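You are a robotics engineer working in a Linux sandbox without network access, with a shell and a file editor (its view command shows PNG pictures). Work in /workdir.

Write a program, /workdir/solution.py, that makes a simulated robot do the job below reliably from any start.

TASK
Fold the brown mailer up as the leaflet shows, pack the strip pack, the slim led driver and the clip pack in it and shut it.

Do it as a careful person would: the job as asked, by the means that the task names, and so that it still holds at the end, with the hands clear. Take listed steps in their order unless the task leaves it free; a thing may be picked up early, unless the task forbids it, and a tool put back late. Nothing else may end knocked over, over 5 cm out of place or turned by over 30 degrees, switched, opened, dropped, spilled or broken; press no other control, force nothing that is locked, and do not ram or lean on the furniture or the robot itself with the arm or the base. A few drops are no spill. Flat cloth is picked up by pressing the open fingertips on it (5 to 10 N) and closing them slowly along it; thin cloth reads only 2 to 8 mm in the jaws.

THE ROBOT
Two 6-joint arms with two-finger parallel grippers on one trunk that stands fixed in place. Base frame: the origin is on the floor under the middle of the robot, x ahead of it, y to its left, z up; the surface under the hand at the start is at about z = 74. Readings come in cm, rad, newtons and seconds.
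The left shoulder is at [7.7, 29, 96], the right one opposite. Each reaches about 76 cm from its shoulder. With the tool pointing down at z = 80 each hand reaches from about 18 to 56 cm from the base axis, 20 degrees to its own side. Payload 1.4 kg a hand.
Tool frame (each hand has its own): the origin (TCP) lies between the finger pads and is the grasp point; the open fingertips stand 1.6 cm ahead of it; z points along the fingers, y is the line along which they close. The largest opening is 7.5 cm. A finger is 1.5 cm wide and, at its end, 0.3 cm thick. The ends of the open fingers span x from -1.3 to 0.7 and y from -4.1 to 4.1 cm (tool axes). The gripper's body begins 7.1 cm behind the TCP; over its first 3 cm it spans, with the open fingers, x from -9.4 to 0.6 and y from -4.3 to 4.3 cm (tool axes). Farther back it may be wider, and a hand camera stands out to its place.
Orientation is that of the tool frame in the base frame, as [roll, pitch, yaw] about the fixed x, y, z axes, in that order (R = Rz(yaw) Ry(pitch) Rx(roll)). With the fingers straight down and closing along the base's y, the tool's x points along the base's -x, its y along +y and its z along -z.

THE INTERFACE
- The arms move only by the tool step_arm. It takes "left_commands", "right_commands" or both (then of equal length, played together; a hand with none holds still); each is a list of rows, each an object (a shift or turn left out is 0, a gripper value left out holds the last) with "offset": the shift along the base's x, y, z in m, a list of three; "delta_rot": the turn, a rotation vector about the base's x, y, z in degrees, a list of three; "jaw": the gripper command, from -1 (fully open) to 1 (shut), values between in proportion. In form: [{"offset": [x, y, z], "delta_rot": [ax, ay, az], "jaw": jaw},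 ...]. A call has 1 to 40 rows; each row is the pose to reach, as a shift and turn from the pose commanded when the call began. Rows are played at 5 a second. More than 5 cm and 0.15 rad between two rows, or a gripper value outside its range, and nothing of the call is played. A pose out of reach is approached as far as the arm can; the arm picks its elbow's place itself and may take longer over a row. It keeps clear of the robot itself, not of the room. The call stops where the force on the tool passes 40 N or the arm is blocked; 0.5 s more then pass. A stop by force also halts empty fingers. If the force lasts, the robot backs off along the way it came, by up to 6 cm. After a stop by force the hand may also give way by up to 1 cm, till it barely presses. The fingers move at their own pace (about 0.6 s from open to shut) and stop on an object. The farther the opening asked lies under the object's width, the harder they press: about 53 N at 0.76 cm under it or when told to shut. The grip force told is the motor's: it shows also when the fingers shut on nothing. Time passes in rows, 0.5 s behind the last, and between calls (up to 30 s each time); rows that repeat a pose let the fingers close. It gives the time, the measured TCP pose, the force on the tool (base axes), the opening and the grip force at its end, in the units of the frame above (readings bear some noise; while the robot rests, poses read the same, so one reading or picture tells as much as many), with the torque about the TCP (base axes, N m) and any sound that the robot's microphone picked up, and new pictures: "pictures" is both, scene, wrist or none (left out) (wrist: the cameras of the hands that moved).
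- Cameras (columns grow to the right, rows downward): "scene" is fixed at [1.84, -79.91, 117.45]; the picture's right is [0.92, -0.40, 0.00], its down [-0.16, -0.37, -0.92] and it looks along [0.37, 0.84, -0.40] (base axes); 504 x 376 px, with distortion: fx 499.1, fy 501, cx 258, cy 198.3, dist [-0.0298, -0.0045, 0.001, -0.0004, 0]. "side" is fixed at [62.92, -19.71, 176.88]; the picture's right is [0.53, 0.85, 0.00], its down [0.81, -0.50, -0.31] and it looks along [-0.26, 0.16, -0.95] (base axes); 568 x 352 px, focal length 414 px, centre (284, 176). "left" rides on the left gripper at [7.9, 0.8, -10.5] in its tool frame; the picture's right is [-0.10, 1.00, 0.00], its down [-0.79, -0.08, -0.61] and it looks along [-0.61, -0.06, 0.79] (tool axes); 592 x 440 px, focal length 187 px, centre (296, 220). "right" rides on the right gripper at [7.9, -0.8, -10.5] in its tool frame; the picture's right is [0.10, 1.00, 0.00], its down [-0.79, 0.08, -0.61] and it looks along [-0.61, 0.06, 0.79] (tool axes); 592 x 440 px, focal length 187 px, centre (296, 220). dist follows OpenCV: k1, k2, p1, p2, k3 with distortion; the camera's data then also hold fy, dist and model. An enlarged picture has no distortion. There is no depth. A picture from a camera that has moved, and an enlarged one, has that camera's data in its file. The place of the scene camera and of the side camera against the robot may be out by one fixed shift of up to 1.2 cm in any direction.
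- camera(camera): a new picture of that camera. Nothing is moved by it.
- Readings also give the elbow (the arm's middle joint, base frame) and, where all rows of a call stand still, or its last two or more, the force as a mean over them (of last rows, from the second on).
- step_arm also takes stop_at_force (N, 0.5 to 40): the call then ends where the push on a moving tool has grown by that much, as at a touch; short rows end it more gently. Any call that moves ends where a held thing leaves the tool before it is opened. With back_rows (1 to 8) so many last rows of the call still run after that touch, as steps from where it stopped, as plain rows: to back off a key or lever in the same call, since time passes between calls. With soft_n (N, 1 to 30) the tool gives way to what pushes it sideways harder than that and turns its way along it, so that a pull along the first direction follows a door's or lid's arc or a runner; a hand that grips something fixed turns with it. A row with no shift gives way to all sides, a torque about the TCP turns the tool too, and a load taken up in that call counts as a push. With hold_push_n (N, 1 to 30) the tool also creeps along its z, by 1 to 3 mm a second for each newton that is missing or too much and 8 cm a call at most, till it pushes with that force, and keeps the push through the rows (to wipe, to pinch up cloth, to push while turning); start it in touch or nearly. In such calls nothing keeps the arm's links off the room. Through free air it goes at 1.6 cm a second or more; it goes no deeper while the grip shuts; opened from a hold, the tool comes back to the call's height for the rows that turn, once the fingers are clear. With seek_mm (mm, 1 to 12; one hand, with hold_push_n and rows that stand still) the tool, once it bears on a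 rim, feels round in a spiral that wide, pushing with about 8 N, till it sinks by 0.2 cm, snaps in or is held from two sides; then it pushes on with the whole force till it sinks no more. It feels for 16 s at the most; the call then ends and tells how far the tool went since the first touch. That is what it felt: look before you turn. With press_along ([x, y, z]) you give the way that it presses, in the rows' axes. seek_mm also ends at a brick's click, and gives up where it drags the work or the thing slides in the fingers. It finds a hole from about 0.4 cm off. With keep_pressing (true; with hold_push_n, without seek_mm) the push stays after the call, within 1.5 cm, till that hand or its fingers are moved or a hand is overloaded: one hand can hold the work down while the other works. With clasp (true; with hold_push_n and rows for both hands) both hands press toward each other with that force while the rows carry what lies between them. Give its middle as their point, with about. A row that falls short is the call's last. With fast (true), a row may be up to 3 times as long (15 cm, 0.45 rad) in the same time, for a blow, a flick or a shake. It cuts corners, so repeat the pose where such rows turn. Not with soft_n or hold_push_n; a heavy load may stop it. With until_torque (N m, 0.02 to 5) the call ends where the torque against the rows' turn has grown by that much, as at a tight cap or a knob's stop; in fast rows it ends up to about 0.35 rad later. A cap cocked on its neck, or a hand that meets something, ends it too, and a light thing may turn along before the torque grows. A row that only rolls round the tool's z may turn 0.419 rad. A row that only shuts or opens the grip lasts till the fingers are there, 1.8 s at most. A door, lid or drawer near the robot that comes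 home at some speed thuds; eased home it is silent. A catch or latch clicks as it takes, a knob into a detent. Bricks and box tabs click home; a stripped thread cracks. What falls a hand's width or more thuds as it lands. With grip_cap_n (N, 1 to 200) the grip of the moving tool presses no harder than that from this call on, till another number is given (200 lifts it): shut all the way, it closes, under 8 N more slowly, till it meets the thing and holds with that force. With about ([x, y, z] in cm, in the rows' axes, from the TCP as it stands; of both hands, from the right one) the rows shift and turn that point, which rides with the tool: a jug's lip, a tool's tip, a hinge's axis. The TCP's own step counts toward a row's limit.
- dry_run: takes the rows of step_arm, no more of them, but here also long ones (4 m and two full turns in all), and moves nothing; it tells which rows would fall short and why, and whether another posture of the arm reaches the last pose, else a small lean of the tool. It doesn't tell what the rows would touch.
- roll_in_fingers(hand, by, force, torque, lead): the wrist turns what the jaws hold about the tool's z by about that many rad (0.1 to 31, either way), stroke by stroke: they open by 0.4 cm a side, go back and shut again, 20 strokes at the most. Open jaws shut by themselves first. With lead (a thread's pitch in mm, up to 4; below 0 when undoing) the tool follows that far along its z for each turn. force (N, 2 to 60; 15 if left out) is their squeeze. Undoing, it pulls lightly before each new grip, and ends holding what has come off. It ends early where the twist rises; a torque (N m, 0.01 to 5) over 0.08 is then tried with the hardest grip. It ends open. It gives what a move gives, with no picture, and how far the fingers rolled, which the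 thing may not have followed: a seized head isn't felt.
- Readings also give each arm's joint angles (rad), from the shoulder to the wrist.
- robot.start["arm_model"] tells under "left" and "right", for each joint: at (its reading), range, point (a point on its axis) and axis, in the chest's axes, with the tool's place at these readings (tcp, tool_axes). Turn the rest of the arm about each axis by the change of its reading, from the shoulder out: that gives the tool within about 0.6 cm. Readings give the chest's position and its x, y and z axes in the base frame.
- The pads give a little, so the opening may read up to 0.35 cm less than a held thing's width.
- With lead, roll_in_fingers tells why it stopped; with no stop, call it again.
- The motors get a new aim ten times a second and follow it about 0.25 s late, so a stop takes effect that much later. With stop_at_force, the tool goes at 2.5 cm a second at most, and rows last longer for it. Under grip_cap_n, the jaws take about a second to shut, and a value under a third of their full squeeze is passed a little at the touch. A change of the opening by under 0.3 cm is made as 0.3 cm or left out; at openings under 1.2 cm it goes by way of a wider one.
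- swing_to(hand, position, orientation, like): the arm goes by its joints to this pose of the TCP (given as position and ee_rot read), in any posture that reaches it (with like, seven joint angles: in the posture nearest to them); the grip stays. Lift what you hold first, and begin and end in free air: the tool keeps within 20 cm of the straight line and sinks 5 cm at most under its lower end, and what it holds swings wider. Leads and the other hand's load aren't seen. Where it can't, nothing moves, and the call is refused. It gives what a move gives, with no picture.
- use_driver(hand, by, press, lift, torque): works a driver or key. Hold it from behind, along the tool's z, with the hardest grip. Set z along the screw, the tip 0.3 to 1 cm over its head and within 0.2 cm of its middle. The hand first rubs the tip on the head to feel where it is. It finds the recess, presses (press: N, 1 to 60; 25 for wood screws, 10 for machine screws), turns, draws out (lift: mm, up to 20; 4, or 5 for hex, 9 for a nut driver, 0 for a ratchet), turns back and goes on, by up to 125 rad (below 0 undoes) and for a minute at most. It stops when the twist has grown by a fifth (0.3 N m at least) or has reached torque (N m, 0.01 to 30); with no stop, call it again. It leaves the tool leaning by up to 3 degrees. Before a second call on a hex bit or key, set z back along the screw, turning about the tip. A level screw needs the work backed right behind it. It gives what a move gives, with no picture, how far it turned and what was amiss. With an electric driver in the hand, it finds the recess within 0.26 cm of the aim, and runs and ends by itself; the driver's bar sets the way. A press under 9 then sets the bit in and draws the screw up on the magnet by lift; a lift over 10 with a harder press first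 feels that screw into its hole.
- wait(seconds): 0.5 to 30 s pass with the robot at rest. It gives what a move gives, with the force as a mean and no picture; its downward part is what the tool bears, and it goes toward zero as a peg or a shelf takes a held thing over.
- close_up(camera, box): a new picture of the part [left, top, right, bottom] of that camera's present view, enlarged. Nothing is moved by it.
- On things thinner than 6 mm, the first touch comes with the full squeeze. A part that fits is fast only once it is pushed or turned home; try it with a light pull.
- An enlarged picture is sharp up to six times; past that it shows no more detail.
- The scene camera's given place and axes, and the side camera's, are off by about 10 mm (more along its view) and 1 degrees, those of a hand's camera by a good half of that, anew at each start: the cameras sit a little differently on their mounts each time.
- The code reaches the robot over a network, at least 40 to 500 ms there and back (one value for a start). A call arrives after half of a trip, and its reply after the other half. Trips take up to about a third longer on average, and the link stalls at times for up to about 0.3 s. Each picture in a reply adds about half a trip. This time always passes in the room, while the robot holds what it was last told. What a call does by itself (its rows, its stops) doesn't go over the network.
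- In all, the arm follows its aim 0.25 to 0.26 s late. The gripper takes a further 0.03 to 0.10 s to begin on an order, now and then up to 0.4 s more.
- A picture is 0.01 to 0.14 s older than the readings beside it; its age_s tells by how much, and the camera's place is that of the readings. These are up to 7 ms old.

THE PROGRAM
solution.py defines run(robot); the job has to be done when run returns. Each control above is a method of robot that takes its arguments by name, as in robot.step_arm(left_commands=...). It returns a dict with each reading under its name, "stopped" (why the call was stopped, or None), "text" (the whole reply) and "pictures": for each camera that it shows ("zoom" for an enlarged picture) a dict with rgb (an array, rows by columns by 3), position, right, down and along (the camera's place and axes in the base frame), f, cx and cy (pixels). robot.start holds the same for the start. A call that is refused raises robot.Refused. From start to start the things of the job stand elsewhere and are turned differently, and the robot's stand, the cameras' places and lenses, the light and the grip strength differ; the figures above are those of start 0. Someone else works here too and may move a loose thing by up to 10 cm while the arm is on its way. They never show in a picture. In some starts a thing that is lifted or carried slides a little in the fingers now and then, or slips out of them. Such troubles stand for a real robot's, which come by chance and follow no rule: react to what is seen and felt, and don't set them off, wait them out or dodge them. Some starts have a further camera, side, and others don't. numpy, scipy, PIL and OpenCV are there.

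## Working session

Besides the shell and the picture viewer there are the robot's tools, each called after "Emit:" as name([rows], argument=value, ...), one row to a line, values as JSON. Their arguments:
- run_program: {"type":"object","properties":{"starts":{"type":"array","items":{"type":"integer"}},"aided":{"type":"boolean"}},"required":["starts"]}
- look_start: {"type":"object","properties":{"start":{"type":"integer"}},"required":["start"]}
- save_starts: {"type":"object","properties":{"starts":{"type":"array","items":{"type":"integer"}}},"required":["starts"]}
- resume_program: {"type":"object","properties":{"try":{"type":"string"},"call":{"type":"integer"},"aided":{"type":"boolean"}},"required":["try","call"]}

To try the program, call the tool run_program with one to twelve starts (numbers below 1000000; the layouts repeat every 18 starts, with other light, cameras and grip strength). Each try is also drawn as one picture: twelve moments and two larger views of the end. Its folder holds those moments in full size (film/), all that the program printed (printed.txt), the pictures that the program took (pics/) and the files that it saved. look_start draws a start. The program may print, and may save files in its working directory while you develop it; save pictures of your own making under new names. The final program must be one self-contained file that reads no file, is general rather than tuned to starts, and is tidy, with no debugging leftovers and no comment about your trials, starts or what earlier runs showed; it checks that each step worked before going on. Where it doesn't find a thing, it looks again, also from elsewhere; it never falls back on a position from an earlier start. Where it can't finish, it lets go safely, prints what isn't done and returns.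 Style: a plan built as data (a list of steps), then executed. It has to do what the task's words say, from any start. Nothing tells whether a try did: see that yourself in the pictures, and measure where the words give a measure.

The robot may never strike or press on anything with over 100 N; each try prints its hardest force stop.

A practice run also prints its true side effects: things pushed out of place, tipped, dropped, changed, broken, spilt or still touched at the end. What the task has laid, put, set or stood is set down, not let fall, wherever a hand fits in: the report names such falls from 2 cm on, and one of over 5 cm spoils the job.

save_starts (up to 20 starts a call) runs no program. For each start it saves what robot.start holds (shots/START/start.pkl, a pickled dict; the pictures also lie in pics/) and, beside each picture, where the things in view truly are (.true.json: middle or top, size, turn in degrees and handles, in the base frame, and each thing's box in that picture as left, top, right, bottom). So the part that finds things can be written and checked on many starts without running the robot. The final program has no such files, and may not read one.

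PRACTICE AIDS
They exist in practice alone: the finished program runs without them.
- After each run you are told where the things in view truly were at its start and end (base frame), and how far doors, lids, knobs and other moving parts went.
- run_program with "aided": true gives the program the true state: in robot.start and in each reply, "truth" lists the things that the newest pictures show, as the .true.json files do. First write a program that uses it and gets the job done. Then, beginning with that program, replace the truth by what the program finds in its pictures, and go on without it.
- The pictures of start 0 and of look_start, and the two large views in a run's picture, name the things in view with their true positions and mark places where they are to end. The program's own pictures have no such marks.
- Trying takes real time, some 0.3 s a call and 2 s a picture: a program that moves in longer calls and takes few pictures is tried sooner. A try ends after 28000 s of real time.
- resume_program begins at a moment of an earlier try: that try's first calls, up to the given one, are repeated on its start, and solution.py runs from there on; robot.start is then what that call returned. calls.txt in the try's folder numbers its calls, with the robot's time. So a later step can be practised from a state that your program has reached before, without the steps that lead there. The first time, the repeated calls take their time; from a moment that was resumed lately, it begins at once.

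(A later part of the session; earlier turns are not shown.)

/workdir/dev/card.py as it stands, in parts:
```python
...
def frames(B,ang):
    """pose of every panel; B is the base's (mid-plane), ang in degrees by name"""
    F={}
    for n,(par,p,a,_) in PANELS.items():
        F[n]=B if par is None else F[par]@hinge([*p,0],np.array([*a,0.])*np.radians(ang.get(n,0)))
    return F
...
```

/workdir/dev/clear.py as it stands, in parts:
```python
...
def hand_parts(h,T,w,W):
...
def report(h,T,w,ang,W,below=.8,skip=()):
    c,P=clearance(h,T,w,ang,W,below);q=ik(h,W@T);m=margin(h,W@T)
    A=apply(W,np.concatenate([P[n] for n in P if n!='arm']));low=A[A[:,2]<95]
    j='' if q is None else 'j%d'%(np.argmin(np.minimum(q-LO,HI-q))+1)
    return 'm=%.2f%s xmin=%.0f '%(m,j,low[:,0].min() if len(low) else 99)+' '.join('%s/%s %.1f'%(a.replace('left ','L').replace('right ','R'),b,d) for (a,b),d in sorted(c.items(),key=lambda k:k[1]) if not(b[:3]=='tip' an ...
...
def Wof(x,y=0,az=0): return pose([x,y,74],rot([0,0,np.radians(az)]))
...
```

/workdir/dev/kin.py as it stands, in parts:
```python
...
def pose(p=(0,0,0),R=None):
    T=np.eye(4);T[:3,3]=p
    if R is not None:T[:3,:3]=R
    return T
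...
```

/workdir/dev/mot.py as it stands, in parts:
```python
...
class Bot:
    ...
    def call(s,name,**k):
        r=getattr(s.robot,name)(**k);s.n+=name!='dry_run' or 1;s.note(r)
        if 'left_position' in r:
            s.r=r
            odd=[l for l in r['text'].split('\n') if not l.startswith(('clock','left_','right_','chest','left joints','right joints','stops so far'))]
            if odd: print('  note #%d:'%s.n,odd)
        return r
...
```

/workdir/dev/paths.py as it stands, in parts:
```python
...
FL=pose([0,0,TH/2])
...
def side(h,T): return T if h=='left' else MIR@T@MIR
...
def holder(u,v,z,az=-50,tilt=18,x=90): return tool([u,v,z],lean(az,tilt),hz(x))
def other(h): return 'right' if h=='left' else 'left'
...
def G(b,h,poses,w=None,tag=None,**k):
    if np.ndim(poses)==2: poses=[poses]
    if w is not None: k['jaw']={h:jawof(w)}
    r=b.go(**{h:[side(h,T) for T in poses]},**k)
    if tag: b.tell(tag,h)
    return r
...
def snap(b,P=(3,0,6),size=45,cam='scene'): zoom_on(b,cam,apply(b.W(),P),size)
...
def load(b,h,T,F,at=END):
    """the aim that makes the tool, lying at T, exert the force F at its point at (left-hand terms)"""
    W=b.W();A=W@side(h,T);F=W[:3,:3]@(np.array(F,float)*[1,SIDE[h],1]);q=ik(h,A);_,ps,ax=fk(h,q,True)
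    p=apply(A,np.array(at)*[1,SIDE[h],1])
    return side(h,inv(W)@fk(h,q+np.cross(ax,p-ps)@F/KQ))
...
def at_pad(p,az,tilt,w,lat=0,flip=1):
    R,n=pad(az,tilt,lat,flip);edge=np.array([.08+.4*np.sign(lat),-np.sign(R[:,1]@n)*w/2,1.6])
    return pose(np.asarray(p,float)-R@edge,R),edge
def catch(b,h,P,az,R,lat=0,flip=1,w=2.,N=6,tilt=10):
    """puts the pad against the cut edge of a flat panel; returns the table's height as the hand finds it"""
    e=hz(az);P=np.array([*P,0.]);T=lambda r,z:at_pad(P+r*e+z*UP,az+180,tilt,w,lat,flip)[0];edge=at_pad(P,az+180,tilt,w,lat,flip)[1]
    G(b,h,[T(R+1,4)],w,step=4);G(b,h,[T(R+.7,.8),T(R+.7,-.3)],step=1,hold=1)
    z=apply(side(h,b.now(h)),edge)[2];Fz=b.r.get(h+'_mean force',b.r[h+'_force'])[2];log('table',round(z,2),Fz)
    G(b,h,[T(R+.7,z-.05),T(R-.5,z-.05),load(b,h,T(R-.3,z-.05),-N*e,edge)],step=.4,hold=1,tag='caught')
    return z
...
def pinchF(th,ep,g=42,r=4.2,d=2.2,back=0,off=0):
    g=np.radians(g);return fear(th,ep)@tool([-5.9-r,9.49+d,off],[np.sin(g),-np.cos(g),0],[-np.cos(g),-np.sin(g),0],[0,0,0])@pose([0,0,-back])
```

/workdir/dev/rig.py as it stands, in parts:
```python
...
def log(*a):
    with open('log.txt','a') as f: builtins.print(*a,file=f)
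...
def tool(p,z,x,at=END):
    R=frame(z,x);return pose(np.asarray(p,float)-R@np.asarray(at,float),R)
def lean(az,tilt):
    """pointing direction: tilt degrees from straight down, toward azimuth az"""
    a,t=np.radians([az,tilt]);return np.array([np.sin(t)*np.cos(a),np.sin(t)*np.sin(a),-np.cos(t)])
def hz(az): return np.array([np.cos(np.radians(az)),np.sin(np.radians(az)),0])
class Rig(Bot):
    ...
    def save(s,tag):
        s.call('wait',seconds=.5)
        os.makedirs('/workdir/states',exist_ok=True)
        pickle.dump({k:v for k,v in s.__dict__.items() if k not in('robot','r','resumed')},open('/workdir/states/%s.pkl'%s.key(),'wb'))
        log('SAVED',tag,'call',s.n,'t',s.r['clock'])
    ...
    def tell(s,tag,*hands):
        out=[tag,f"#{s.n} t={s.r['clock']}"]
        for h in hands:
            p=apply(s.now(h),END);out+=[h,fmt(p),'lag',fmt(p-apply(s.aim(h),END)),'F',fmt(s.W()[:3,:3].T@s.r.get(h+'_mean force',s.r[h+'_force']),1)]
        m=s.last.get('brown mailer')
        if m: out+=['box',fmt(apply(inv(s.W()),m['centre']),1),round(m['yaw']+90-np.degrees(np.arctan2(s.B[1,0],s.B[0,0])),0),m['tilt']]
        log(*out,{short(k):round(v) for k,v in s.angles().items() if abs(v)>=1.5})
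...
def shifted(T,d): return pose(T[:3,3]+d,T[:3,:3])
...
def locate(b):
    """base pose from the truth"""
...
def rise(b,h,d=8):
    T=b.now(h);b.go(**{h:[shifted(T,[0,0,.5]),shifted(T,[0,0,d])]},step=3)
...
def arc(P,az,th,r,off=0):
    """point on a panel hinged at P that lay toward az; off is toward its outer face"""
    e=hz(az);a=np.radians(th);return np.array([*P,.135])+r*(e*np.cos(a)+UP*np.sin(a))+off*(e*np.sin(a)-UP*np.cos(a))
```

```bash
cd /workdir && cat >> dev/paths.py <<'E'
def lift_ear(b,h,u,top,g,w=4.,N=6):
    """pries the ear at u up to top degrees and ends with the lower pad flat under it, leaning by g"""
    P=(u,9.49);z=catch(b,h,P,90,5.56,0,-1,w,N,14)
    def L(th,r=5.3,N=N):
        a=np.radians(th);d=np.array([0,np.cos(a),np.sin(a)]);n=np.array([0,-np.sin(a),np.cos(a)]);t=th/top
        T,edge=at_pad(np.array([*P,z])+r*d,-90,14+(90-top-14)*t,w,g*t*t,-1)
        return load(b,h,T,-N*(1-.6*t)*d+min(.3*th,1.5)*n,edge)
    G(b,h,[L(th) for th in (3,7,12)],step=.3,tag='lifted')
    G(b,h,[L(th) for th in np.linspace(18,top,6)],step=.5,tag='top')
E
cat > solution.py <<'E'
import sys;sys.path.insert(0,'/workdir/dev')
from paths import *
@guarded
def run(b):
    h='left';o=other(h);s=SIDE[h];locate(b)
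    G(b,h,tool([-9,17,6],lean(-90,14),hz(180)),step=4)
    lift_ear(b,h,-9.6,52,40)
    P=lambda th,ep,**k:pinchF(th,ep,40,**k)
    G(b,h,[P(0,52,back=2.5,off=1.8),P(0,52,off=1.8)],step=.7,tag='in')
    G(b,h,P(0,52),0,step=.4,hold=2,tag='grip');log(b.r[h+'_width'])
    for way in ([(20,45),(45,30)],[(70,12),(90,-3)]): G(b,h,[P(*a) for a in way],step=1,tag='raise')
    G(b,h,[P(60,0),P(48,0)],step=1,tag='lower')
    G(b,h,P(48,0),3,hold=3);G(b,h,P(48,0,back=6),3,tag='free')
    b.save('front up');locate(b)
    Q=(-5.9,4)
    T=lambda th,r,az,tilt,off=.3:tool(arc(Q,180,th,r,off),lean(az,tilt),hz(90+az))
    def L(th,*a):
        t=np.radians(th);return load(b,h,T(th,*a),(3+.025*th)*np.array([np.sin(t),0,np.cos(t)]))
    G(b,h,[shifted(T(40,9.5,-20,46),[0,10,2]),T(35,8.5,-10,46)],0,step=3)
    G(b,h,[T(30,5.5,-10,46)],0,'under',step=1)
    for way in([(60,5.2,-10,48)],[(80,5.3,-15,50),(100,5.4,-20,50)],[(115,5.5,-24,49),(130,5.5,-28,48)],[(145,5.5,-35,45)],[(155,5.5,-35,45)],[(165,5.5,-35,45)]):
        G(b,h,[L(*a) for a in way],0,'push %d'%way[-1][0],step=1,hold=1)
    snap(b,(-3,0,4))
    b.call('wait',seconds=8);b.tell('waited',h,o)
    G(b,h,[T(*a) for a in [(145,5.5,-35,45),(120,5.5,-25,46),(100,5.5,-20,48),(80,5.5,-10,48),(60,6,-10,48)]],0,'back',step=1.5)
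    b.cam('scene');b.tell('')
    b.save('front done')
E
echo
```

```text
(no output)
```

Emit:
resume_program(try="036_start2", call=56, aided=true)

```text
start 2: the program ran to its end; ended at 161 s after 13 calls; force stops 1, the hardest at 46 N; side effects: mailer is still touched; mailer left front ear is still touched; picture: runs/037_start2/film.png
truly, at the start (base frame, cm): brown mailer middle [36.3, 6.1, 74.1], turned -97.0 degrees; strip pack middle [26.1, -25.4, 74.8], turned -113.0 degrees; brown mailer inside top [36.7, 6.0, 74.3], turned -97.0 degrees; slim led driver middle [41.6, 39.9, 74.9], turned -89.0 degrees; clip pack middle [58.9, 34.8, 74.8], turned 174.0 degrees; brown mailer right front ear middle [25.9, -4.9, 74.1], turned to -0.0 degrees (shut 90.0, open 0.0); blue plug middle [26.3, 65.8, 74.7], turned -90.0 degrees; brown mailer right outer wall middle [34.8, -7.0, 74.1], turned to -0.0 degrees (shut 90.0, open 0.0); brown mailer right wall top middle [34.4, -10.7, 74.1], turned to 0.0 degrees (shut 90.0, open 0.0); brown mailer right inner wall middle [33.9, -14.3, 74.1], turned to 0.0 degrees (shut 90.0, open 0.0); brown mailer front wall middle [27.2, 7.1, 74.1], turned to 0.0 degrees (shut 90.0, open 0.0); blue test lead middle [40.7, 65.7, 74.3]; brown mailer right back ear middle [44.0, -7.0, 74.1], turned to 0.0 degrees (shut 90.0, open 0.0); brown mailer back wall middle [45.5, 5.0, 74.1], turned to -0.0 degrees (shut 90.0, open 0.0); brown mailer left front ear middle [28.7, 19.2, 74.1], turned to -0.0 degrees (shut 90.0, open 0.0); brown mailer right lid wing middle [53.3, -7.2, 74.1], turned to 0.0 degrees (shut 90.0, open 0.0)
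truly, at the end (base frame, cm): brown mailer middle [46.8, 0.2, 74.5], turned -91.0 degrees; strip pack middle [25.9, -26.6, 74.8], turned -119.0 degrees; brown mailer inside top [47.2, 0.2, 74.6], turned -91.0 degrees; clip pack middle [58.9, 34.8, 74.8], turned 174.0 degrees; brown mailer left front ear middle [39.5, 12.4, 77.6], turned to -2.1 degrees (shut 90.0, open 0.0); brown mailer back wall middle [53.7, 0.1, 77.4], turned to 75.5 degrees (shut 90.0, open 0.0); brown mailer left outer wall middle [47.0, 13.4, 74.5], turned to 0.4 degrees (shut 90.0, open 0.0); brown mailer front wall middle [39.3, 0.3, 77.8], turned to 57.9 degrees (shut 90.0, open 0.0); brown mailer left wall top middle [47.1, 17.1, 74.5], turned to -0.0 degrees (shut 90.0, open 0.0); brown mailer right back ear middle [53.7, -12.0, 77.2], turned to -3.0 degrees (shut 90.0, open 0.0); brown mailer right outer wall middle [46.6, -13.0, 74.5], turned to 0.8 degrees (shut 90.0, open 0.0); brown mailer left inner wall middle [47.1, 20.7, 74.6], turned to -0.0 degrees (shut 90.0, open 0.0); brown mailer lid middle [56.5, 0.1, 86.0], turned to -0.2 degrees (shut 90.0, open 0.0); brown mailer right front ear middle [39.2, -11.8, 77.7], turned to 0.7 degrees (shut 90.0, open 0.0); brown mailer left back ear middle [53.9, 12.2, 77.2], turned to -0.8 degrees (shut 90.0, open 0.0); brown mailer right wall top middle [46.6, -16.7, 74.6], turned to -0.0 degrees (shut 90.0, open 0.0)
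truly, parts that move: brown mailer right front ear turns from 90 (shut) to 0 (open) degrees: -0 at the start, -0 to 0.7 on the way, 0.7 at the end; brown mailer right outer wall turns from 90 (shut) to 0 (open) degrees: -0 at the start, -0 to 0.8 on the way, 0.8 at the end; brown mailer right wall top turns from 90 (shut) to 0 (open) degrees: 0 at the start, 0 to 0 on the way, -0 at the end; brown mailer right inner wall turns from 90 (shut) to 0 (open) degrees: 0 at the start, 0 to 0 on the way, -0 at the end; brown mailer front wall turns from 90 (shut) to 0 (open) degrees: 0 at the start, 0 to 87.6 on the way, 57.9 at the end; brown mailer right back ear turns from 90 (shut) to 0 (open) degrees: 0 at the start, -3 to 0 on the way, -3 at the end; brown mailer back wall turns from 90 (shut) to 0 (open) degrees: -0 at the start, -0 to 77.1 on the way, 75.5 at the end; brown mailer left front ear turns from 90 (shut) to 0 (open) degrees: -0 at the start, -2.1 to 52.8 on the way, -2.1 at the end
```

```bash
cd /workdir && ./L; ./P 'zoom|scene' 2 1
```

```text
/workdir/runs/037_start2/
state off by [0.0, 0.0, 0.0, 0.0, -0.03, 0.01, 0.02]
resumed /workdir/states/135.1_40.07_18.75_89.84_47.58_-0.15_76.13.pkl
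box at [46.62, 0.12] -0.9
table -0.05 5.4
caught #60 t=143.5 left [-9.61, 12.76, 0.51] lag [-0.36, 1.7, -0.38] F [-3.5, 5.2, -0.1] box [-0.0, -0.0, 0.1] -0.0 0 {'back': 77, 'Rbe': -3}
lifted #61 t=145.4 left [-9.54, 12.77, 1.61] lag [-0.57, 1.46, -0.72] F [2.5, 2.4, -0.7] box [-0.0, -0.0, 0.1] -0.0 0 {'Lfe': 10, 'back': 77, 'Rbe': -3}
top #62 t=148.6 left [-9.75, 11.07, 5.42] lag [-0.14, 0.22, -0.28] F [0.6, 1.8, 1.6] box [-0.0, -0.0, 0.1] -0.0 0 {'Lfe': 53, 'back': 77, 'Rbe': -3}
in #63 t=150.9 left [-9.17, 9.02, 1.64] lag [-0.04, 0.38, -0.33] F [-0.7, 0.9, 2.3] box [0.1, -0.0, 0.1] -0.0 0 {'Lfe': 45, 'back': 77, 'Rbe': -3}
grip #64 t=153.1 left [-9.04, 10.12, 0.99] lag [0.09, 0.06, 0.13] F [-2.5, -0.2, 5.7] box [0.1, -0.0, 0.1] -0.0 0 {'Lfe': 52, 'back': 76, 'front': 2, 'Rbe': -3}
0.22
raise #65 t=155.6 left [-7.65, 10.43, 2.77] lag [0.2, 0.14, 0.03] F [-4.6, -0.1, 5.0] box [0.2, -0.0, 0.1] -0.0 0 {'Lfe': 30, 'back': 76, 'front': 46, 'Rbe': -3}
raise #66 t=158.1 left [-5.89, 10.45, 3.41] lag [0.05, 0.04, 0.04] F [-4.0, 0.3, 4.2] box [0.2, -0.0, 0.1] -0.0 0 {'Lfe': -2, 'back': 76, 'front': 88, 'Rbe': -3}
  note #67: ['stopped in row 7 (left hand): the force on the tool passed its limit at 46 N (the readings are from after the stop); the commanded pose is now the measured one']
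  stopped: stopped in row 7 (left hand): the force on the tool passed its limit at 46 N (the readings are from after the stop); the commanded pose is now the measured one
ABORT
at #67 t=160.2 left [-7.39, 10.47, 3.64] lag [0.0, 0.0, 0.0] F [-5.0, 2.2, 9.2] right [2.46, -0.73, 0.44] lag [2.59, 0.28, 2.44] F [-3.3, -2.2, 8.1] box [0.2, 0.1, 0.5] -0.0 3 {'Lfe': -2, 'back': 76, 'front': 58, 'Rbe': -3}
['097_scene.png', '098_zoom.png']
```

```bash
cd /workdir && python3 - <<'E'
s=open('solution.py').read()
s=s.replace("""    G(b,h,[P(60,0),P(48,0)],step=1,tag='lower')
    G(b,h,P(48,0),3,hold=3);G(b,h,P(48,0,back=6),3,tag='free')
""","""    G(b,h,P(90,-3),3,hold=3);G(b,h,P(90,-3,back=6),3,tag='free')
""")
open('solution.py','w').write(s)
E
```

```text
(no output)
```

Emit:
resume_program(try="036_start2", call=56, aided=true)

```text
start 2: the program ran to its end; ended at 197 s after 27 calls; force stops 0; side effects: mailer is still touched; mailer front is still touched; picture: runs/038_start2/film.png
truly, at the start (base frame, cm): brown mailer middle [36.3, 6.1, 74.1], turned -97.0 degrees; strip pack middle [26.1, -25.4, 74.8], turned -113.0 degrees; brown mailer inside top [36.7, 6.0, 74.3], turned -97.0 degrees; slim led driver middle [41.6, 39.9, 74.9], turned -89.0 degrees; clip pack middle [58.9, 34.8, 74.8], turned 174.0 degrees; brown mailer right front ear middle [25.9, -4.9, 74.1], turned to -0.0 degrees (shut 90.0, open 0.0); blue plug middle [26.3, 65.8, 74.7], turned -90.0 degrees; brown mailer right outer wall middle [34.8, -7.0, 74.1], turned to -0.0 degrees (shut 90.0, open 0.0); brown mailer right wall top middle [34.4, -10.7, 74.1], turned to 0.0 degrees (shut 90.0, open 0.0); brown mailer right inner wall middle [33.9, -14.3, 74.1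], turned to 0.0 degrees (shut 90.0, open 0.0); brown mailer front wall middle [27.2, 7.1, 74.1], turned to 0.0 degrees (shut 90.0, open 0.0); blue test lead middle [40.7, 65.7, 74.3]; brown mailer right back ear middle [44.0, -7.0, 74.1], turned to 0.0 degrees (shut 90.0, open 0.0); brown mailer back wall middle [45.5, 5.0, 74.1], turned to -0.0 degrees (shut 90.0, open 0.0); brown mailer left front ear middle [28.7, 19.2, 74.1], turned to -0.0 degrees (shut 90.0, open 0.0); brown mailer right lid wing middle [53.3, -7.2, 74.1], turned to 0.0 degrees (shut 90.0, open 0.0)
truly, at the end (base frame, cm): brown mailer middle [47.9, 0.6, 74.1], turned -96.0 degrees; strip pack middle [25.9, -26.6, 74.8], turned -119.0 degrees; brown mailer inside top [48.3, 0.5, 74.3], turned -96.0 degrees; clip pack middle [58.9, 34.8, 74.8], turned 174.0 degrees; brown mailer front wall middle [44.7, 0.9, 76.0], turned to 145.2 degrees (shut 90.0, open 0.0); brown mailer back wall middle [54.7, -0.2, 77.4], turned to 73.8 degrees (shut 90.0, open 0.0); brown mailer right front ear middle [42.5, -10.6, 77.1], turned to -32.3 degrees (shut 90.0, open 0.0); brown mailer right back ear middle [53.4, -12.3, 77.2], turned to -3.0 degrees (shut 90.0, open 0.0); brown mailer right outer wall middle [46.4, -12.6, 74.1], turned to 0.0 degrees (shut 90.0, open 0.0); brown mailer left front ear middle [45.1, 12.7, 77.1], turned to -31.8 degrees (shut 90.0, open 0.0); brown mailer lid middle [57.2, -0.5, 86.1], turned to -0.1 degrees (shut 90.0, open 0.0); brown mailer left back ear middle [56.0, 11.9, 77.2], turned to -1.0 degrees (shut 90.0, open 0.0); brown mailer left outer wall middle [49.3, 13.7, 74.2], turned to 0.7 degrees (shut 90.0, open 0.0); brown mailer right wall top middle [46.0, -16.2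, 74.2], turned to 1.1 degrees (shut 90.0, open 0.0); brown mailer right lid wing middle [55.9, -11.6, 86.1], turned to 0.0 degrees (shut 90.0, open 0.0); brown mailer left lid wing middle [58.4, 10.6, 86.1], turned to 0.0 degrees (shut 90.0, open 0.0)
truly, parts that move: brown mailer right front ear turns from 90 (shut) to 0 (open) degrees: -0 at the start, -53.2 to 0.7 on the way, -32.3 at the end; brown mailer right outer wall turns from 90 (shut) to 0 (open) degrees: -0 at the start, -0 to 0.7 on the way, 0 at the end; brown mailer right wall top turns from 90 (shut) to 0 (open) degrees: 0 at the start, 0 to 1.2 on the way, 1.1 at the end; brown mailer right inner wall turns from 90 (shut) to 0 (open) degrees: 0 at the start, 0 to 0 on the way, -0 at the end; brown mailer front wall turns from 90 (shut) to 0 (open) degrees: 0 at the start, 0 to 153.5 on the way, 145.2 at the end; brown mailer right back ear turns from 90 (shut) to 0 (open) degrees: 0 at the start, -3 to 0 on the way, -3 at the end; brown mailer back wall turns from 90 (shut) to 0 (open) degrees: -0 at the start, -0 to 77.1 on the way, 73.8 at the end; brown mailer left front ear turns from 90 (shut) to 0 (open) degrees: -0 at the start, -53.2 to 52.8 on the way, -31.8 at the end
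```

```bash
cd /workdir && ./L | tail -n +11; ./P 'zoom|scene' 2 1
```

```text
0.22
raise #65 t=156.0 left [-7.77, 10.36, 2.85] lag [0.09, 0.07, 0.11] F [-4.6, 0.2, 5.1] box [0.2, -0.0, 0.1] -0.0 0 {'Lfe': 30, 'back': 76, 'front': 46, 'Rbe': -3}
raise #66 t=158.5 left [-5.85, 10.46, 3.53] lag [0.1, 0.05, 0.17] F [-0.8, 1.2, 5.7] box [0.2, -0.0, 0.1] -0.0 0 {'Lfe': -2, 'back': 76, 'front': 87, 'Rbe': -3}
free #68 t=161.7 left [-6.32, 15.03, 6.94] lag [-0.13, 0.03, -0.28] F [-1.9, -0.9, -1.5] box [0.2, 0.1, 0.1] -0.0 0 {'back': 76, 'Lfe': 16, 'front': 42, 'Rbe': -3}
SAVED front up call 69 t 162.9
box at [46.8, 0.16] -1.2
under #71 t=173.1 left [-10.85, 4.18, 2.63] lag [-0.03, 0.18, 0.0] F [-1.1, 1.3, 1.2] box [-0.0, 0.0, 0.1] 0.0 0 {'back': 76, 'front': 42, 'Lfe': 16, 'Rbe': -3}
push 60 #72 t=175.0 left [-8.35, 4.0, 4.88] lag [-0.49, 0.23, -0.74] F [-0.9, 0.6, -3.1] box [-0.0, 0.0, 0.1] 0.0 0 {'back': 76, 'front': 64, 'Lfe': 16, 'Rbe': -3}
push 100 #73 t=176.8 left [-5.2, 4.19, 5.48] lag [-0.62, 0.22, -0.81] F [-2.8, -2.7, -2.7] box [0.1, 0.0, 0.1] -1.0 0 {'front': 98, 'back': 76, 'Lfe': 16, 'Rbe': -3}
push 130 #74 t=178.5 left [-2.4, 4.6, 4.77] lag [0.14, 0.2, 0.4] F [-3.6, 2.2, 5.7] box [0.9, 0.5, 0.1] -5.0 0 {'front': 118, 'back': 74, 'Lfe': 2, 'Rbe': -3}
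push 145 #75 t=179.8 left [-1.3, 4.55, 3.84] lag [0.68, -0.14, 1.07] F [-7.1, 1.7, 9.4] box [0.9, 0.5, 0.1] -5.0 0 {'front': 133, 'back': 74, 'Rbe': -3}
push 155 #76 t=181.2 left [-0.73, 4.52, 3.18] lag [1.17, -0.3, 1.68] F [-9.6, 4.1, 12.9] box [1.0, 0.5, 0.1] -5.0 0 {'front': 142, 'back': 74, 'Lfe': -16, 'Rfe': -15, 'Rbe': -3}
push 165 #77 t=182.5 left [-0.2, 4.49, 2.45] lag [1.78, -0.44, 2.28] F [-8.1, 2.7, 14.3] box [1.1, 0.5, 0.1] -5.0 0 {'front': 151, 'back': 74, 'Lfe': -43, 'Rfe': -43, 'Rbe': -3}
waited #80 t=192.0 left [-0.16, 4.44, 2.34] lag [1.82, -0.5, 2.17] F [-4.0, 1.7, 10.4] right [2.77, -0.4, -0.09] lag [3.07, 0.66, 1.91] F [0.2, -3.3, 18.0] box [1.1, 0.5, 0.1] -5.0 0 {'front': 154, 'back': 74, 'Lfe': -53, 'Rfe': -53, 'Rbe': -3}
back #81 t=194.9 left [-9.1, 3.95, 5.09] lag [0.06, -0.05, -0.09] F [2.0, -2.1, -3.5] box [1.1, 0.5, 0.1] -5.0 0 {'front': 145, 'back': 74, 'Rfe': -32, 'Rbe': -3, 'Lfe': -32}
 #82 t=194.9 box [1.1, 0.5, 0.1] -5.0 0 {'front': 145, 'back': 74, 'Rfe': -32, 'Rbe': -3, 'Lfe': -32}
SAVED front done call 83 t 196.5
['110_scene.png', '111_zoom.png', '115_scene.png']
```

View /workdir/tmp/a.png

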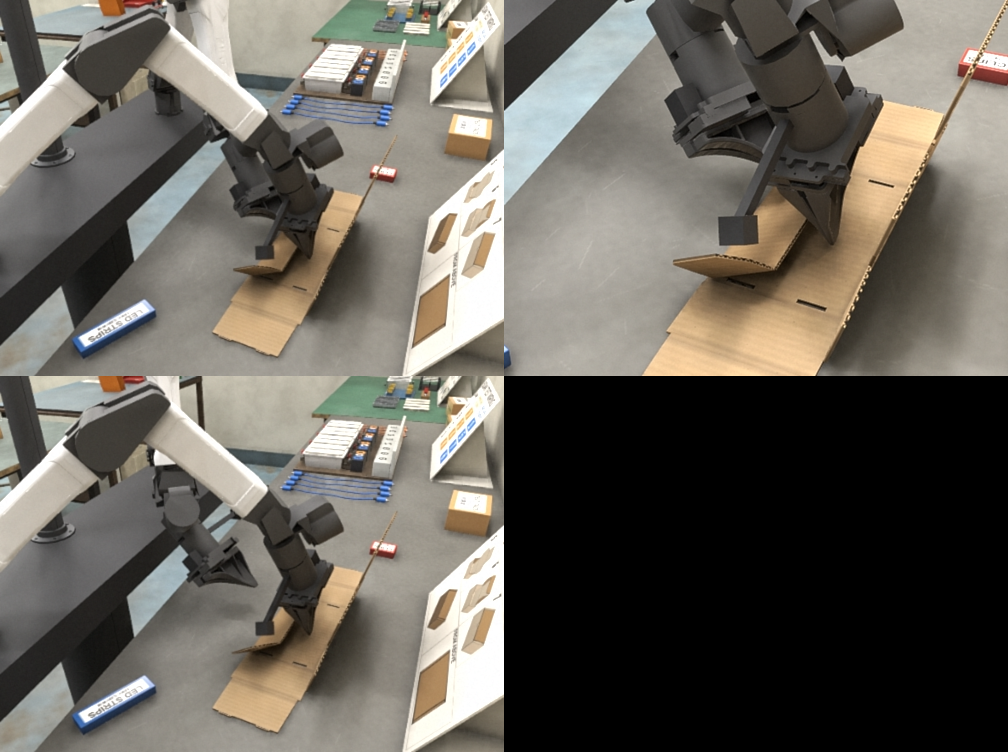

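```bash
cd /workdir
cat > solution.py <<'E'
import sys;sys.path.insert(0,'/workdir/dev')
from paths import *
@guarded
def run(b):
    h='left';o=other(h);s=SIDE[h];locate(b)
    H=lambda z:holder(3.5,1.5,z,az=-76,tilt=22,x=100)
    rise(b,o,1.5);G(b,o,H(1));G(b,o,[H(-.8),shifted(H(-2),[-1.5,0,0])],step=1,hold=1,tag='hold')
    Q=(-5.9,4)
    T=lambda th,r,az,tilt,off=.3:tool(arc(Q,180,th,r,off),lean(az,tilt),hz(90+az))
    def L(th,*a):
        t=np.radians(th);return load(b,h,T(th,*a),(3+.025*th)*np.array([np.sin(t),0,np.cos(t)]))
    G(b,h,[shifted(T(40,9.5,-20,46),[0,10,2]),T(35,8.5,-10,46)],0,step=3)
    G(b,h,[T(30,5.5,-10,46)],0,'under',step=1)
    for way in([(60,5.2,-10,48),(80,5.3,-15,50),(100,5.4,-20,50)],[(115,5.5,-24,49),(130,5.5,-28,48)],[(145,5.5,-38,43),(155,5.5,-45,40)],[(165,5.5,-50,38)],[(175,5.5,-55,36)],[(183,5.5,-55,36)]):
        G(b,h,[L(*a) for a in way],0,'push %d'%way[-1][0],step=1,hold=1)
    snap(b,(-3,0,4))
    b.call('wait',seconds=3);b.tell('waited',h,o)
    G(b,h,[T(*a) for a in [(165,5.5,-50,38),(145,5.5,-35,45),(120,5.5,-25,46),(100,5.5,-20,48),(80,5.5,-10,48),(60,6,-10,48)]],0,'back',step=1.5)
    b.cam('scene');b.tell('');b.call('wait',seconds=10);b.tell('waited')
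    b.save('front done')
E
echo
```

```text
(no output)
```

Emit:
resume_program(try="038_start2", call=69, aided=true)

```text
start 2: the program ran to its end; ended at 184 s after 10 calls; force stops 1, the hardest at 40 N; side effects: mailer is still touched; mailer front is still touched; picture: runs/039_start2/film.png
truly, at the start (base frame, cm): brown mailer middle [36.3, 6.1, 74.1], turned -97.0 degrees; strip pack middle [26.1, -25.4, 74.8], turned -113.0 degrees; brown mailer inside top [36.7, 6.0, 74.3], turned -97.0 degrees; slim led driver middle [41.6, 39.9, 74.9], turned -89.0 degrees; clip pack middle [58.9, 34.8, 74.8], turned 174.0 degrees; brown mailer right front ear middle [25.9, -4.9, 74.1], turned to -0.0 degrees (shut 90.0, open 0.0); blue plug middle [26.3, 65.8, 74.7], turned -90.0 degrees; brown mailer right outer wall middle [34.8, -7.0, 74.1], turned to -0.0 degrees (shut 90.0, open 0.0); brown mailer right wall top middle [34.4, -10.7, 74.1], turned to 0.0 degrees (shut 90.0, open 0.0); brown mailer right inner wall middle [33.9, -14.3, 74.1], turned to 0.0 degrees (shut 90.0, open 0.0); brown mailer front wall middle [27.2, 7.1, 74.1], turned to 0.0 degrees (shut 90.0, open 0.0); blue test lead middle [40.7, 65.7, 74.3]; brown mailer right back ear middle [44.0, -7.0, 74.1], turned to 0.0 degrees (shut 90.0, open 0.0); brown mailer back wall middle [45.5, 5.0, 74.1], turned to -0.0 degrees (shut 90.0, open 0.0); brown mailer left front ear middle [28.7, 19.2, 74.1], turned to -0.0 degrees (shut 90.0, open 0.0); brown mailer right lid wing middle [53.3, -7.2, 74.1], turned to 0.0 degrees (shut 90.0, open 0.0)
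truly, at the end (base frame, cm): brown mailer middle [48.9, 0.7, 74.1], turned -99.0 degrees; strip pack middle [25.9, -26.6, 74.8], turned -119.0 degrees; brown mailer inside top [49.3, 0.7, 74.3], turned -99.0 degrees; clip pack middle [58.9, 34.8, 74.8], turned 174.0 degrees; brown mailer front wall middle [44.1, 1.5, 77.3], turned to 108.2 degrees (shut 90.0, open 0.0); brown mailer back wall middle [55.8, -0.3, 77.3], turned to 71.8 degrees (shut 90.0, open 0.0); brown mailer left front ear middle [46.2, 13.4, 77.1], turned to 5.0 degrees (shut 90.0, open 0.0); brown mailer right back ear middle [54.1, -12.3, 77.2], turned to -3.0 degrees (shut 90.0, open 0.0); brown mailer right outer wall middle [46.9, -12.3, 74.2], turned to 0.0 degrees (shut 90.0, open 0.0); brown mailer left outer wall middle [51.0, 13.8, 74.1], turned to 0.0 degrees (shut 90.0, open 0.0); brown mailer lid middle [58.6, -0.8, 86.0], turned to -0.2 degrees (shut 90.0, open 0.0); brown mailer right front ear middle [42.2, -10.5, 77.2], turned to -0.5 degrees (shut 90.0, open 0.0); brown mailer left back ear middle [57.7, 11.6, 77.2], turned to -1.1 degrees (shut 90.0, open 0.0); brown mailer right wall top middle [46.4, -16.0, 74.2], turned to 0.7 degrees (shut 90.0, open 0.0); brown mailer right lid wing middle [56.9, -11.8, 86.0], turned to 0.0 degrees (shut 90.0, open 0.0); brown mailer left wall top middle [51.5, 17.4, 74.2], turned to 0.6 degrees (shut 90.0, open 0.0)
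truly, parts that move: brown mailer right front ear turns from 90 (shut) to 0 (open) degrees: -0 at the start, -0.5 to 0.7 on the way, -0.5 at the end; brown mailer right outer wall turns from 90 (shut) to 0 (open) degrees: -0 at the start, -0 to 1.5 on the way, 0 at the end; brown mailer right wall top turns from 90 (shut) to 0 (open) degrees: 0 at the start, 0 to 0.7 on the way, 0.7 at the end; brown mailer right inner wall turns from 90 (shut) to 0 (open) degrees: 0 at the start, 0 to 0 on the way, -0 at the end; brown mailer front wall turns from 90 (shut) to 0 (open) degrees: 0 at the start, 0 to 115.1 on the way, 108.2 at the end; brown mailer right back ear turns from 90 (shut) to 0 (open) degrees: 0 at the start, -3 to 0 on the way, -3 at the end; brown mailer back wall turns from 90 (shut) to 0 (open) degrees: -0 at the start, -0 to 77.1 on the way, 71.8 at the end; brown mailer left front ear turns from 90 (shut) to 0 (open) degrees: -0 at the start, -2.1 to 52.8 on the way, 5 at the end
```

```bash
cd /workdir && ./L; ./P 'zoom|scene' 2 1 -2:
```

```text
/workdir/runs/039_start2/
state off by [0.0, 0.0, 0.01, -0.02, -0.01, 0.01, 0.02]
resumed /workdir/states/162.9_40.32_16.7_82.35_47.74_-0.12_76.14.pkl
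box at [46.8, 0.16] -1.2
hold #72 t=167.1 right [3.29, -1.4, -0.19] lag [1.29, 0.1, 1.81] F [-1.5, -5.6, 26.4] box [-0.0, 0.0, 0.1] 0.0 0 {'back': 74, 'Lfe': 16, 'Rbe': -3, 'front': 42}
under #74 t=177.4 left [-10.92, 4.16, 2.67] lag [-0.1, 0.16, 0.04] F [-1.7, 1.0, 2.3] box [-0.0, 0.0, 0.1] 0.0 0 {'back': 74, 'front': 42, 'Lfe': 16, 'Rbe': -3}
push 100 #75 t=180.2 left [-5.29, 4.15, 5.44] lag [-0.72, 0.17, -0.85] F [-5.2, 1.2, -0.3] box [-0.0, 0.0, 0.1] 0.0 0 {'back': 74, 'front': 98, 'Lfe': 16, 'Rbe': -3}
push 130 #76 t=181.9 left [-2.27, 4.8, 5.07] lag [0.26, 0.4, 0.71] F [-8.9, 2.8, 10.0] box [1.2, 0.6, 0.4] -6.0 1 {'back': 73, 'front': 115, 'Lfe': 16, 'Rbe': -3, 'Router': 2, 'Louter': -6, 'Ltop': 5}
  note #77: ['stopped in row 2 (right hand): the force on the tool passed its limit at 40 N (the readings are from after the stop); the commanded pose is now the measured one']
  stopped: stopped in row 2 (right hand): the force on the tool passed its limit at 40 N (the readings are from after the stop); the commanded pose is now the measured one
ABORT
at #77 t=183.0 left [-1.98, 4.85, 4.88] lag [0.0, 0.0, 0.0] F [-0.7, 0.5, 0.1] right [4.78, -1.04, 0.27] lag [2.78, 0.46, 2.27] F [-1.8, -2.7, 5.0] box [2.1, 0.6, 0.1] -8.0 0 {'front': 108, 'back': 72, 'Lfe': 5, 'Rbe': -3}
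['110_scene.png', '111_zoom.png']
```

```bash
cd /workdir
cat >> dev/paths.py <<'E'
def grip(wall,th,ep,g,r,d,cam,back=0,off=0):
    """pose on the left ear of a wall; cam=1: camera toward the wall's top"""
    s=1 if wall=='back' else -1;up=np.array([s,0,0.]);out=np.array([0,1.,0]);g=np.radians(g)
    F=frames(FL,{wall:th,'left %s ear'%wall:ep})['left %s ear'%wall]
    return F@tool([s*(5.9+r),9.49+d,off],-np.sin(g)*up-np.cos(g)*out,cam*(np.cos(g)*up-np.sin(g)*out),[0,0,0])@pose([0,0,-back])
E
cat > tmp/c1.py <<'E'
import sys;sys.path.insert(0,'/workdir/dev')
from paths import *
from clear import *
from scipy.spatial import cKDTree
def gp(P,Q): return sorted((round(float(cKDTree(P[a]).query(Q[c])[0].min()),1),a,c) for a in P for c in Q)[:1]
def show(wall,seq,g,r,d,cam,W,A0):
  print(wall,g,r,d,cam)
  for th,ep in seq:
    T=grip(wall,th,ep,g,r,d,cam);A={**A0,wall:th,'left %s ear'%wall:ep,'right %s ear'%wall:ep}
    print(' ',th,ep,report('left',T,.27,A,W,1.5,('left %s ear'%wall,wall,'table')).replace('L%s ear/fin+ -0.1'%wall,'').replace('L%s ear/fin- -0.1'%wall,''),gp(hand_parts('left',T,.3,W),hand_parts('right',side('right',T),.3,W)))
for g in (35,45): show('front',[(82,0),(90,0),(100,-20),(120,-40),(140,-55),(155,-60),(162,-65)],g,4,2.4,-1,Wof(44),{'back':82})
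show('back',[(68,0),(90,0),(110,-10),(130,-30),(150,-50),(162,-60)],46,4.8,3.2,1,Wof(44),{})
E
python3 tmp/c1.py
```

```text
front 35 4 2.4 -1
  82 0 m=0.64j5 xmin=30 Lfront ear/fin- -0.0 Lfront ear/fin+ -0.0 front/fin+ 0.8 front/fin- 0.8 [(20.6, 'tip+', 'tip+')]
  90 0 m=0.61j5 xmin=34 Lfront ear/fin- -0.0 Lfront ear/fin+ -0.0 front/fin- 0.8 front/fin+ 0.8 [(20.6, 'tip+', 'tip+')]
  100 -20 m=0.72j3 xmin=31 Lfront ear/fin- -0.0 Lfront ear/fin+ -0.0 front/fin+ 0.8 front/fin- 0.8 [(19.7, 'fin-', 'fin+')]
  120 -40 m=0.91j3 xmin=29 Lfront ear/fin- -0.0 Lfront ear/fin+ -0.0 front/fin+ 0.8 front/fin- 0.9 [(16.8, 'rail', 'rail')]
  140 -55 m=1.01j4 xmin=31 Lfront ear/fin- -0.0 Lfront ear/fin+ -0.0 front/fin+ 0.9 front/fin- 0.9 Lwing/rail 1.3 Lwing/fin+ 1.4 [(14.4, 'rail', 'rail')]
  155 -60 m=0.61j4 xmin=34 Lwing/fin- -0.1 Lwing/rail -0.1 Lback ear/fin+ -0.1 Lwing/fin+ -0.0 Lfront ear/fin+ -0.0 Lfront ear/fin- -0.0 Lwing/j5 0.0 lid/fin- 0.2 lid/rail 0.3 back/fin- 0.6 Lback ear/fin- 0.7 back/fin+ 0.7 front/fin+ 0.9 front/fin- 0.9 Lback ear/rail 0.9 Lwing/cyl 1.0 lid/fin+ 1.3 [(13.6, 'rail', 'rail')]
  162 -65 m=0.40j4 xmin=36 Lwing/cyl -0.1 Lback ear/fin- -0.1 Lback ear/fin+ -0.1 back/fin- -0.1 Lwing/rail -0.1 Lback ear/rail -0.1 lid/rail -0.1 lid/fin- -0.1 Lwing/j5 -0.0 Lfront ear/fin+ -0.0 Lfront ear/fin- -0.0 Lwing/fin- 0.3 Lwing/fin+ 0.5 back/rail 0.6 back/fin+ 0.6 front/fin+ 0.9 front/fin- 0.9 [(12.9, 'rail', 'rail')]
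front 45 4 2.4 -1
  82 0 m=0.74j3 xmin=31 Lfront ear/fin- -0.0 Lfront ear/fin+ -0.0 front/fin+ 0.7 front/fin- 0.7 [(18.0, 'fin+', 'fin+')]
  90 0 m=0.79j5 xmin=34 Lfront ear/fin- -0.0 Lfront ear/fin+ -0.0 front/fin- 0.7 front/fin+ 0.7 [(18.0, 'fin+', 'fin+')]
  100 -20 m=0.85j3 xmin=33 Lfront ear/fin- -0.0 Lfront ear/fin+ -0.0 front/fin+ 0.7 front/fin- 0.7 [(16.2, 'fin-', 'fin+')]
  120 -40 m=1.01j5 xmin=31 Lfront ear/fin- -0.0 Lfront ear/fin+ -0.0 front/fin+ 0.8 front/fin- 0.8 [(13.8, 'rail', 'rail')]
  140 -55 m=0.71j4 xmin=33 Lwing/rail -0.1 Lwing/j5 -0.0 Lfront ear/fin- -0.0 Lfront ear/fin+ -0.0 Lwing/fin+ 0.4 front/fin+ 0.8 front/fin- 0.8 lid/j5 1.3 Lback ear/fin+ 1.3 [(12.1, 'rail', 'rail')]
  155 -60 m=0.28j4 xmin=36 lid/rail -0.1 Lback ear/fin+ -0.1 lid/fin- -0.1 Lwing/cyl -0.1 back/fin- -0.1 Lwing/rail -0.1 Lback ear/rail -0.0 back/fin+ -0.0 Lfront ear/fin+ -0.0 Lfront ear/fin- -0.0 Lback ear/fin- 0.1 Lwing/fin- 0.2 back/rail 0.2 Lwing/fin+ 0.3 Lwing/j5 0.5 front/fin+ 0.8 front/fin- 0.8 lid/fin+ 0.9 [(11.6, 'rail', 'rail')]
  162 -65 m=0.01j4 xmin=38 Lback ear/fin+ -0.1 back/fin- -0.1 Lback ear/fin- -0.1 Lwing/cyl -0.1 Lwing/rail -0.1 back/rail -0.1 Lback ear/rail -0.1 lid/rail -0.0 lid/fin- -0.0 Lfront ear/fin+ -0.0 Lfront ear/fin- -0.0 back/fin+ 0.0 lid/cyl 0.7 front/fin+ 0.8 front/fin- 0.8 Lback ear/cyl 0.8 Lwing/fin- 0.9 back/cyl 1.4 tuck/j4 1.5 [(11.2, 'rail', 'rail')]
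back 46 4.8 3.2 1
  68 0 m=0.20j4 xmin=47 Lback ear/fin+ -0.0 Lback ear/fin- -0.0 table/fin- 1.1 table/rail 1.2 [(22.3, 'tip+', 'tip+')]
  90 0 m=0.41j6 xmin=46 Lback ear/fin- -0.0 Lback ear/fin+ -0.0 [(22.3, 'tip+', 'tip+')]
  110 -10 m=0.64j6 xmin=42 Lback ear/fin+ -0.0 Lback ear/fin- 0.0 [(22.1, 'tip-', 'tip+')]
  130 -30 m=0.92j5 xmin=37 Lback ear/fin- -0.0 Lback ear/fin+ 0.0 [(21.5, 'tip-', 'tip+')]
  150 -50 m=1.14j3 xmin=33 Lback ear/fin+ -0.0 Lback ear/fin- -0.0 [(20.5, 'tip-', 'tip+')]
  162 -60 m=0.97j3 xmin=31 Lback ear/fin+ -0.0 Lback ear/fin- -0.0 [(18.6, 'rail', 'rail')]
```

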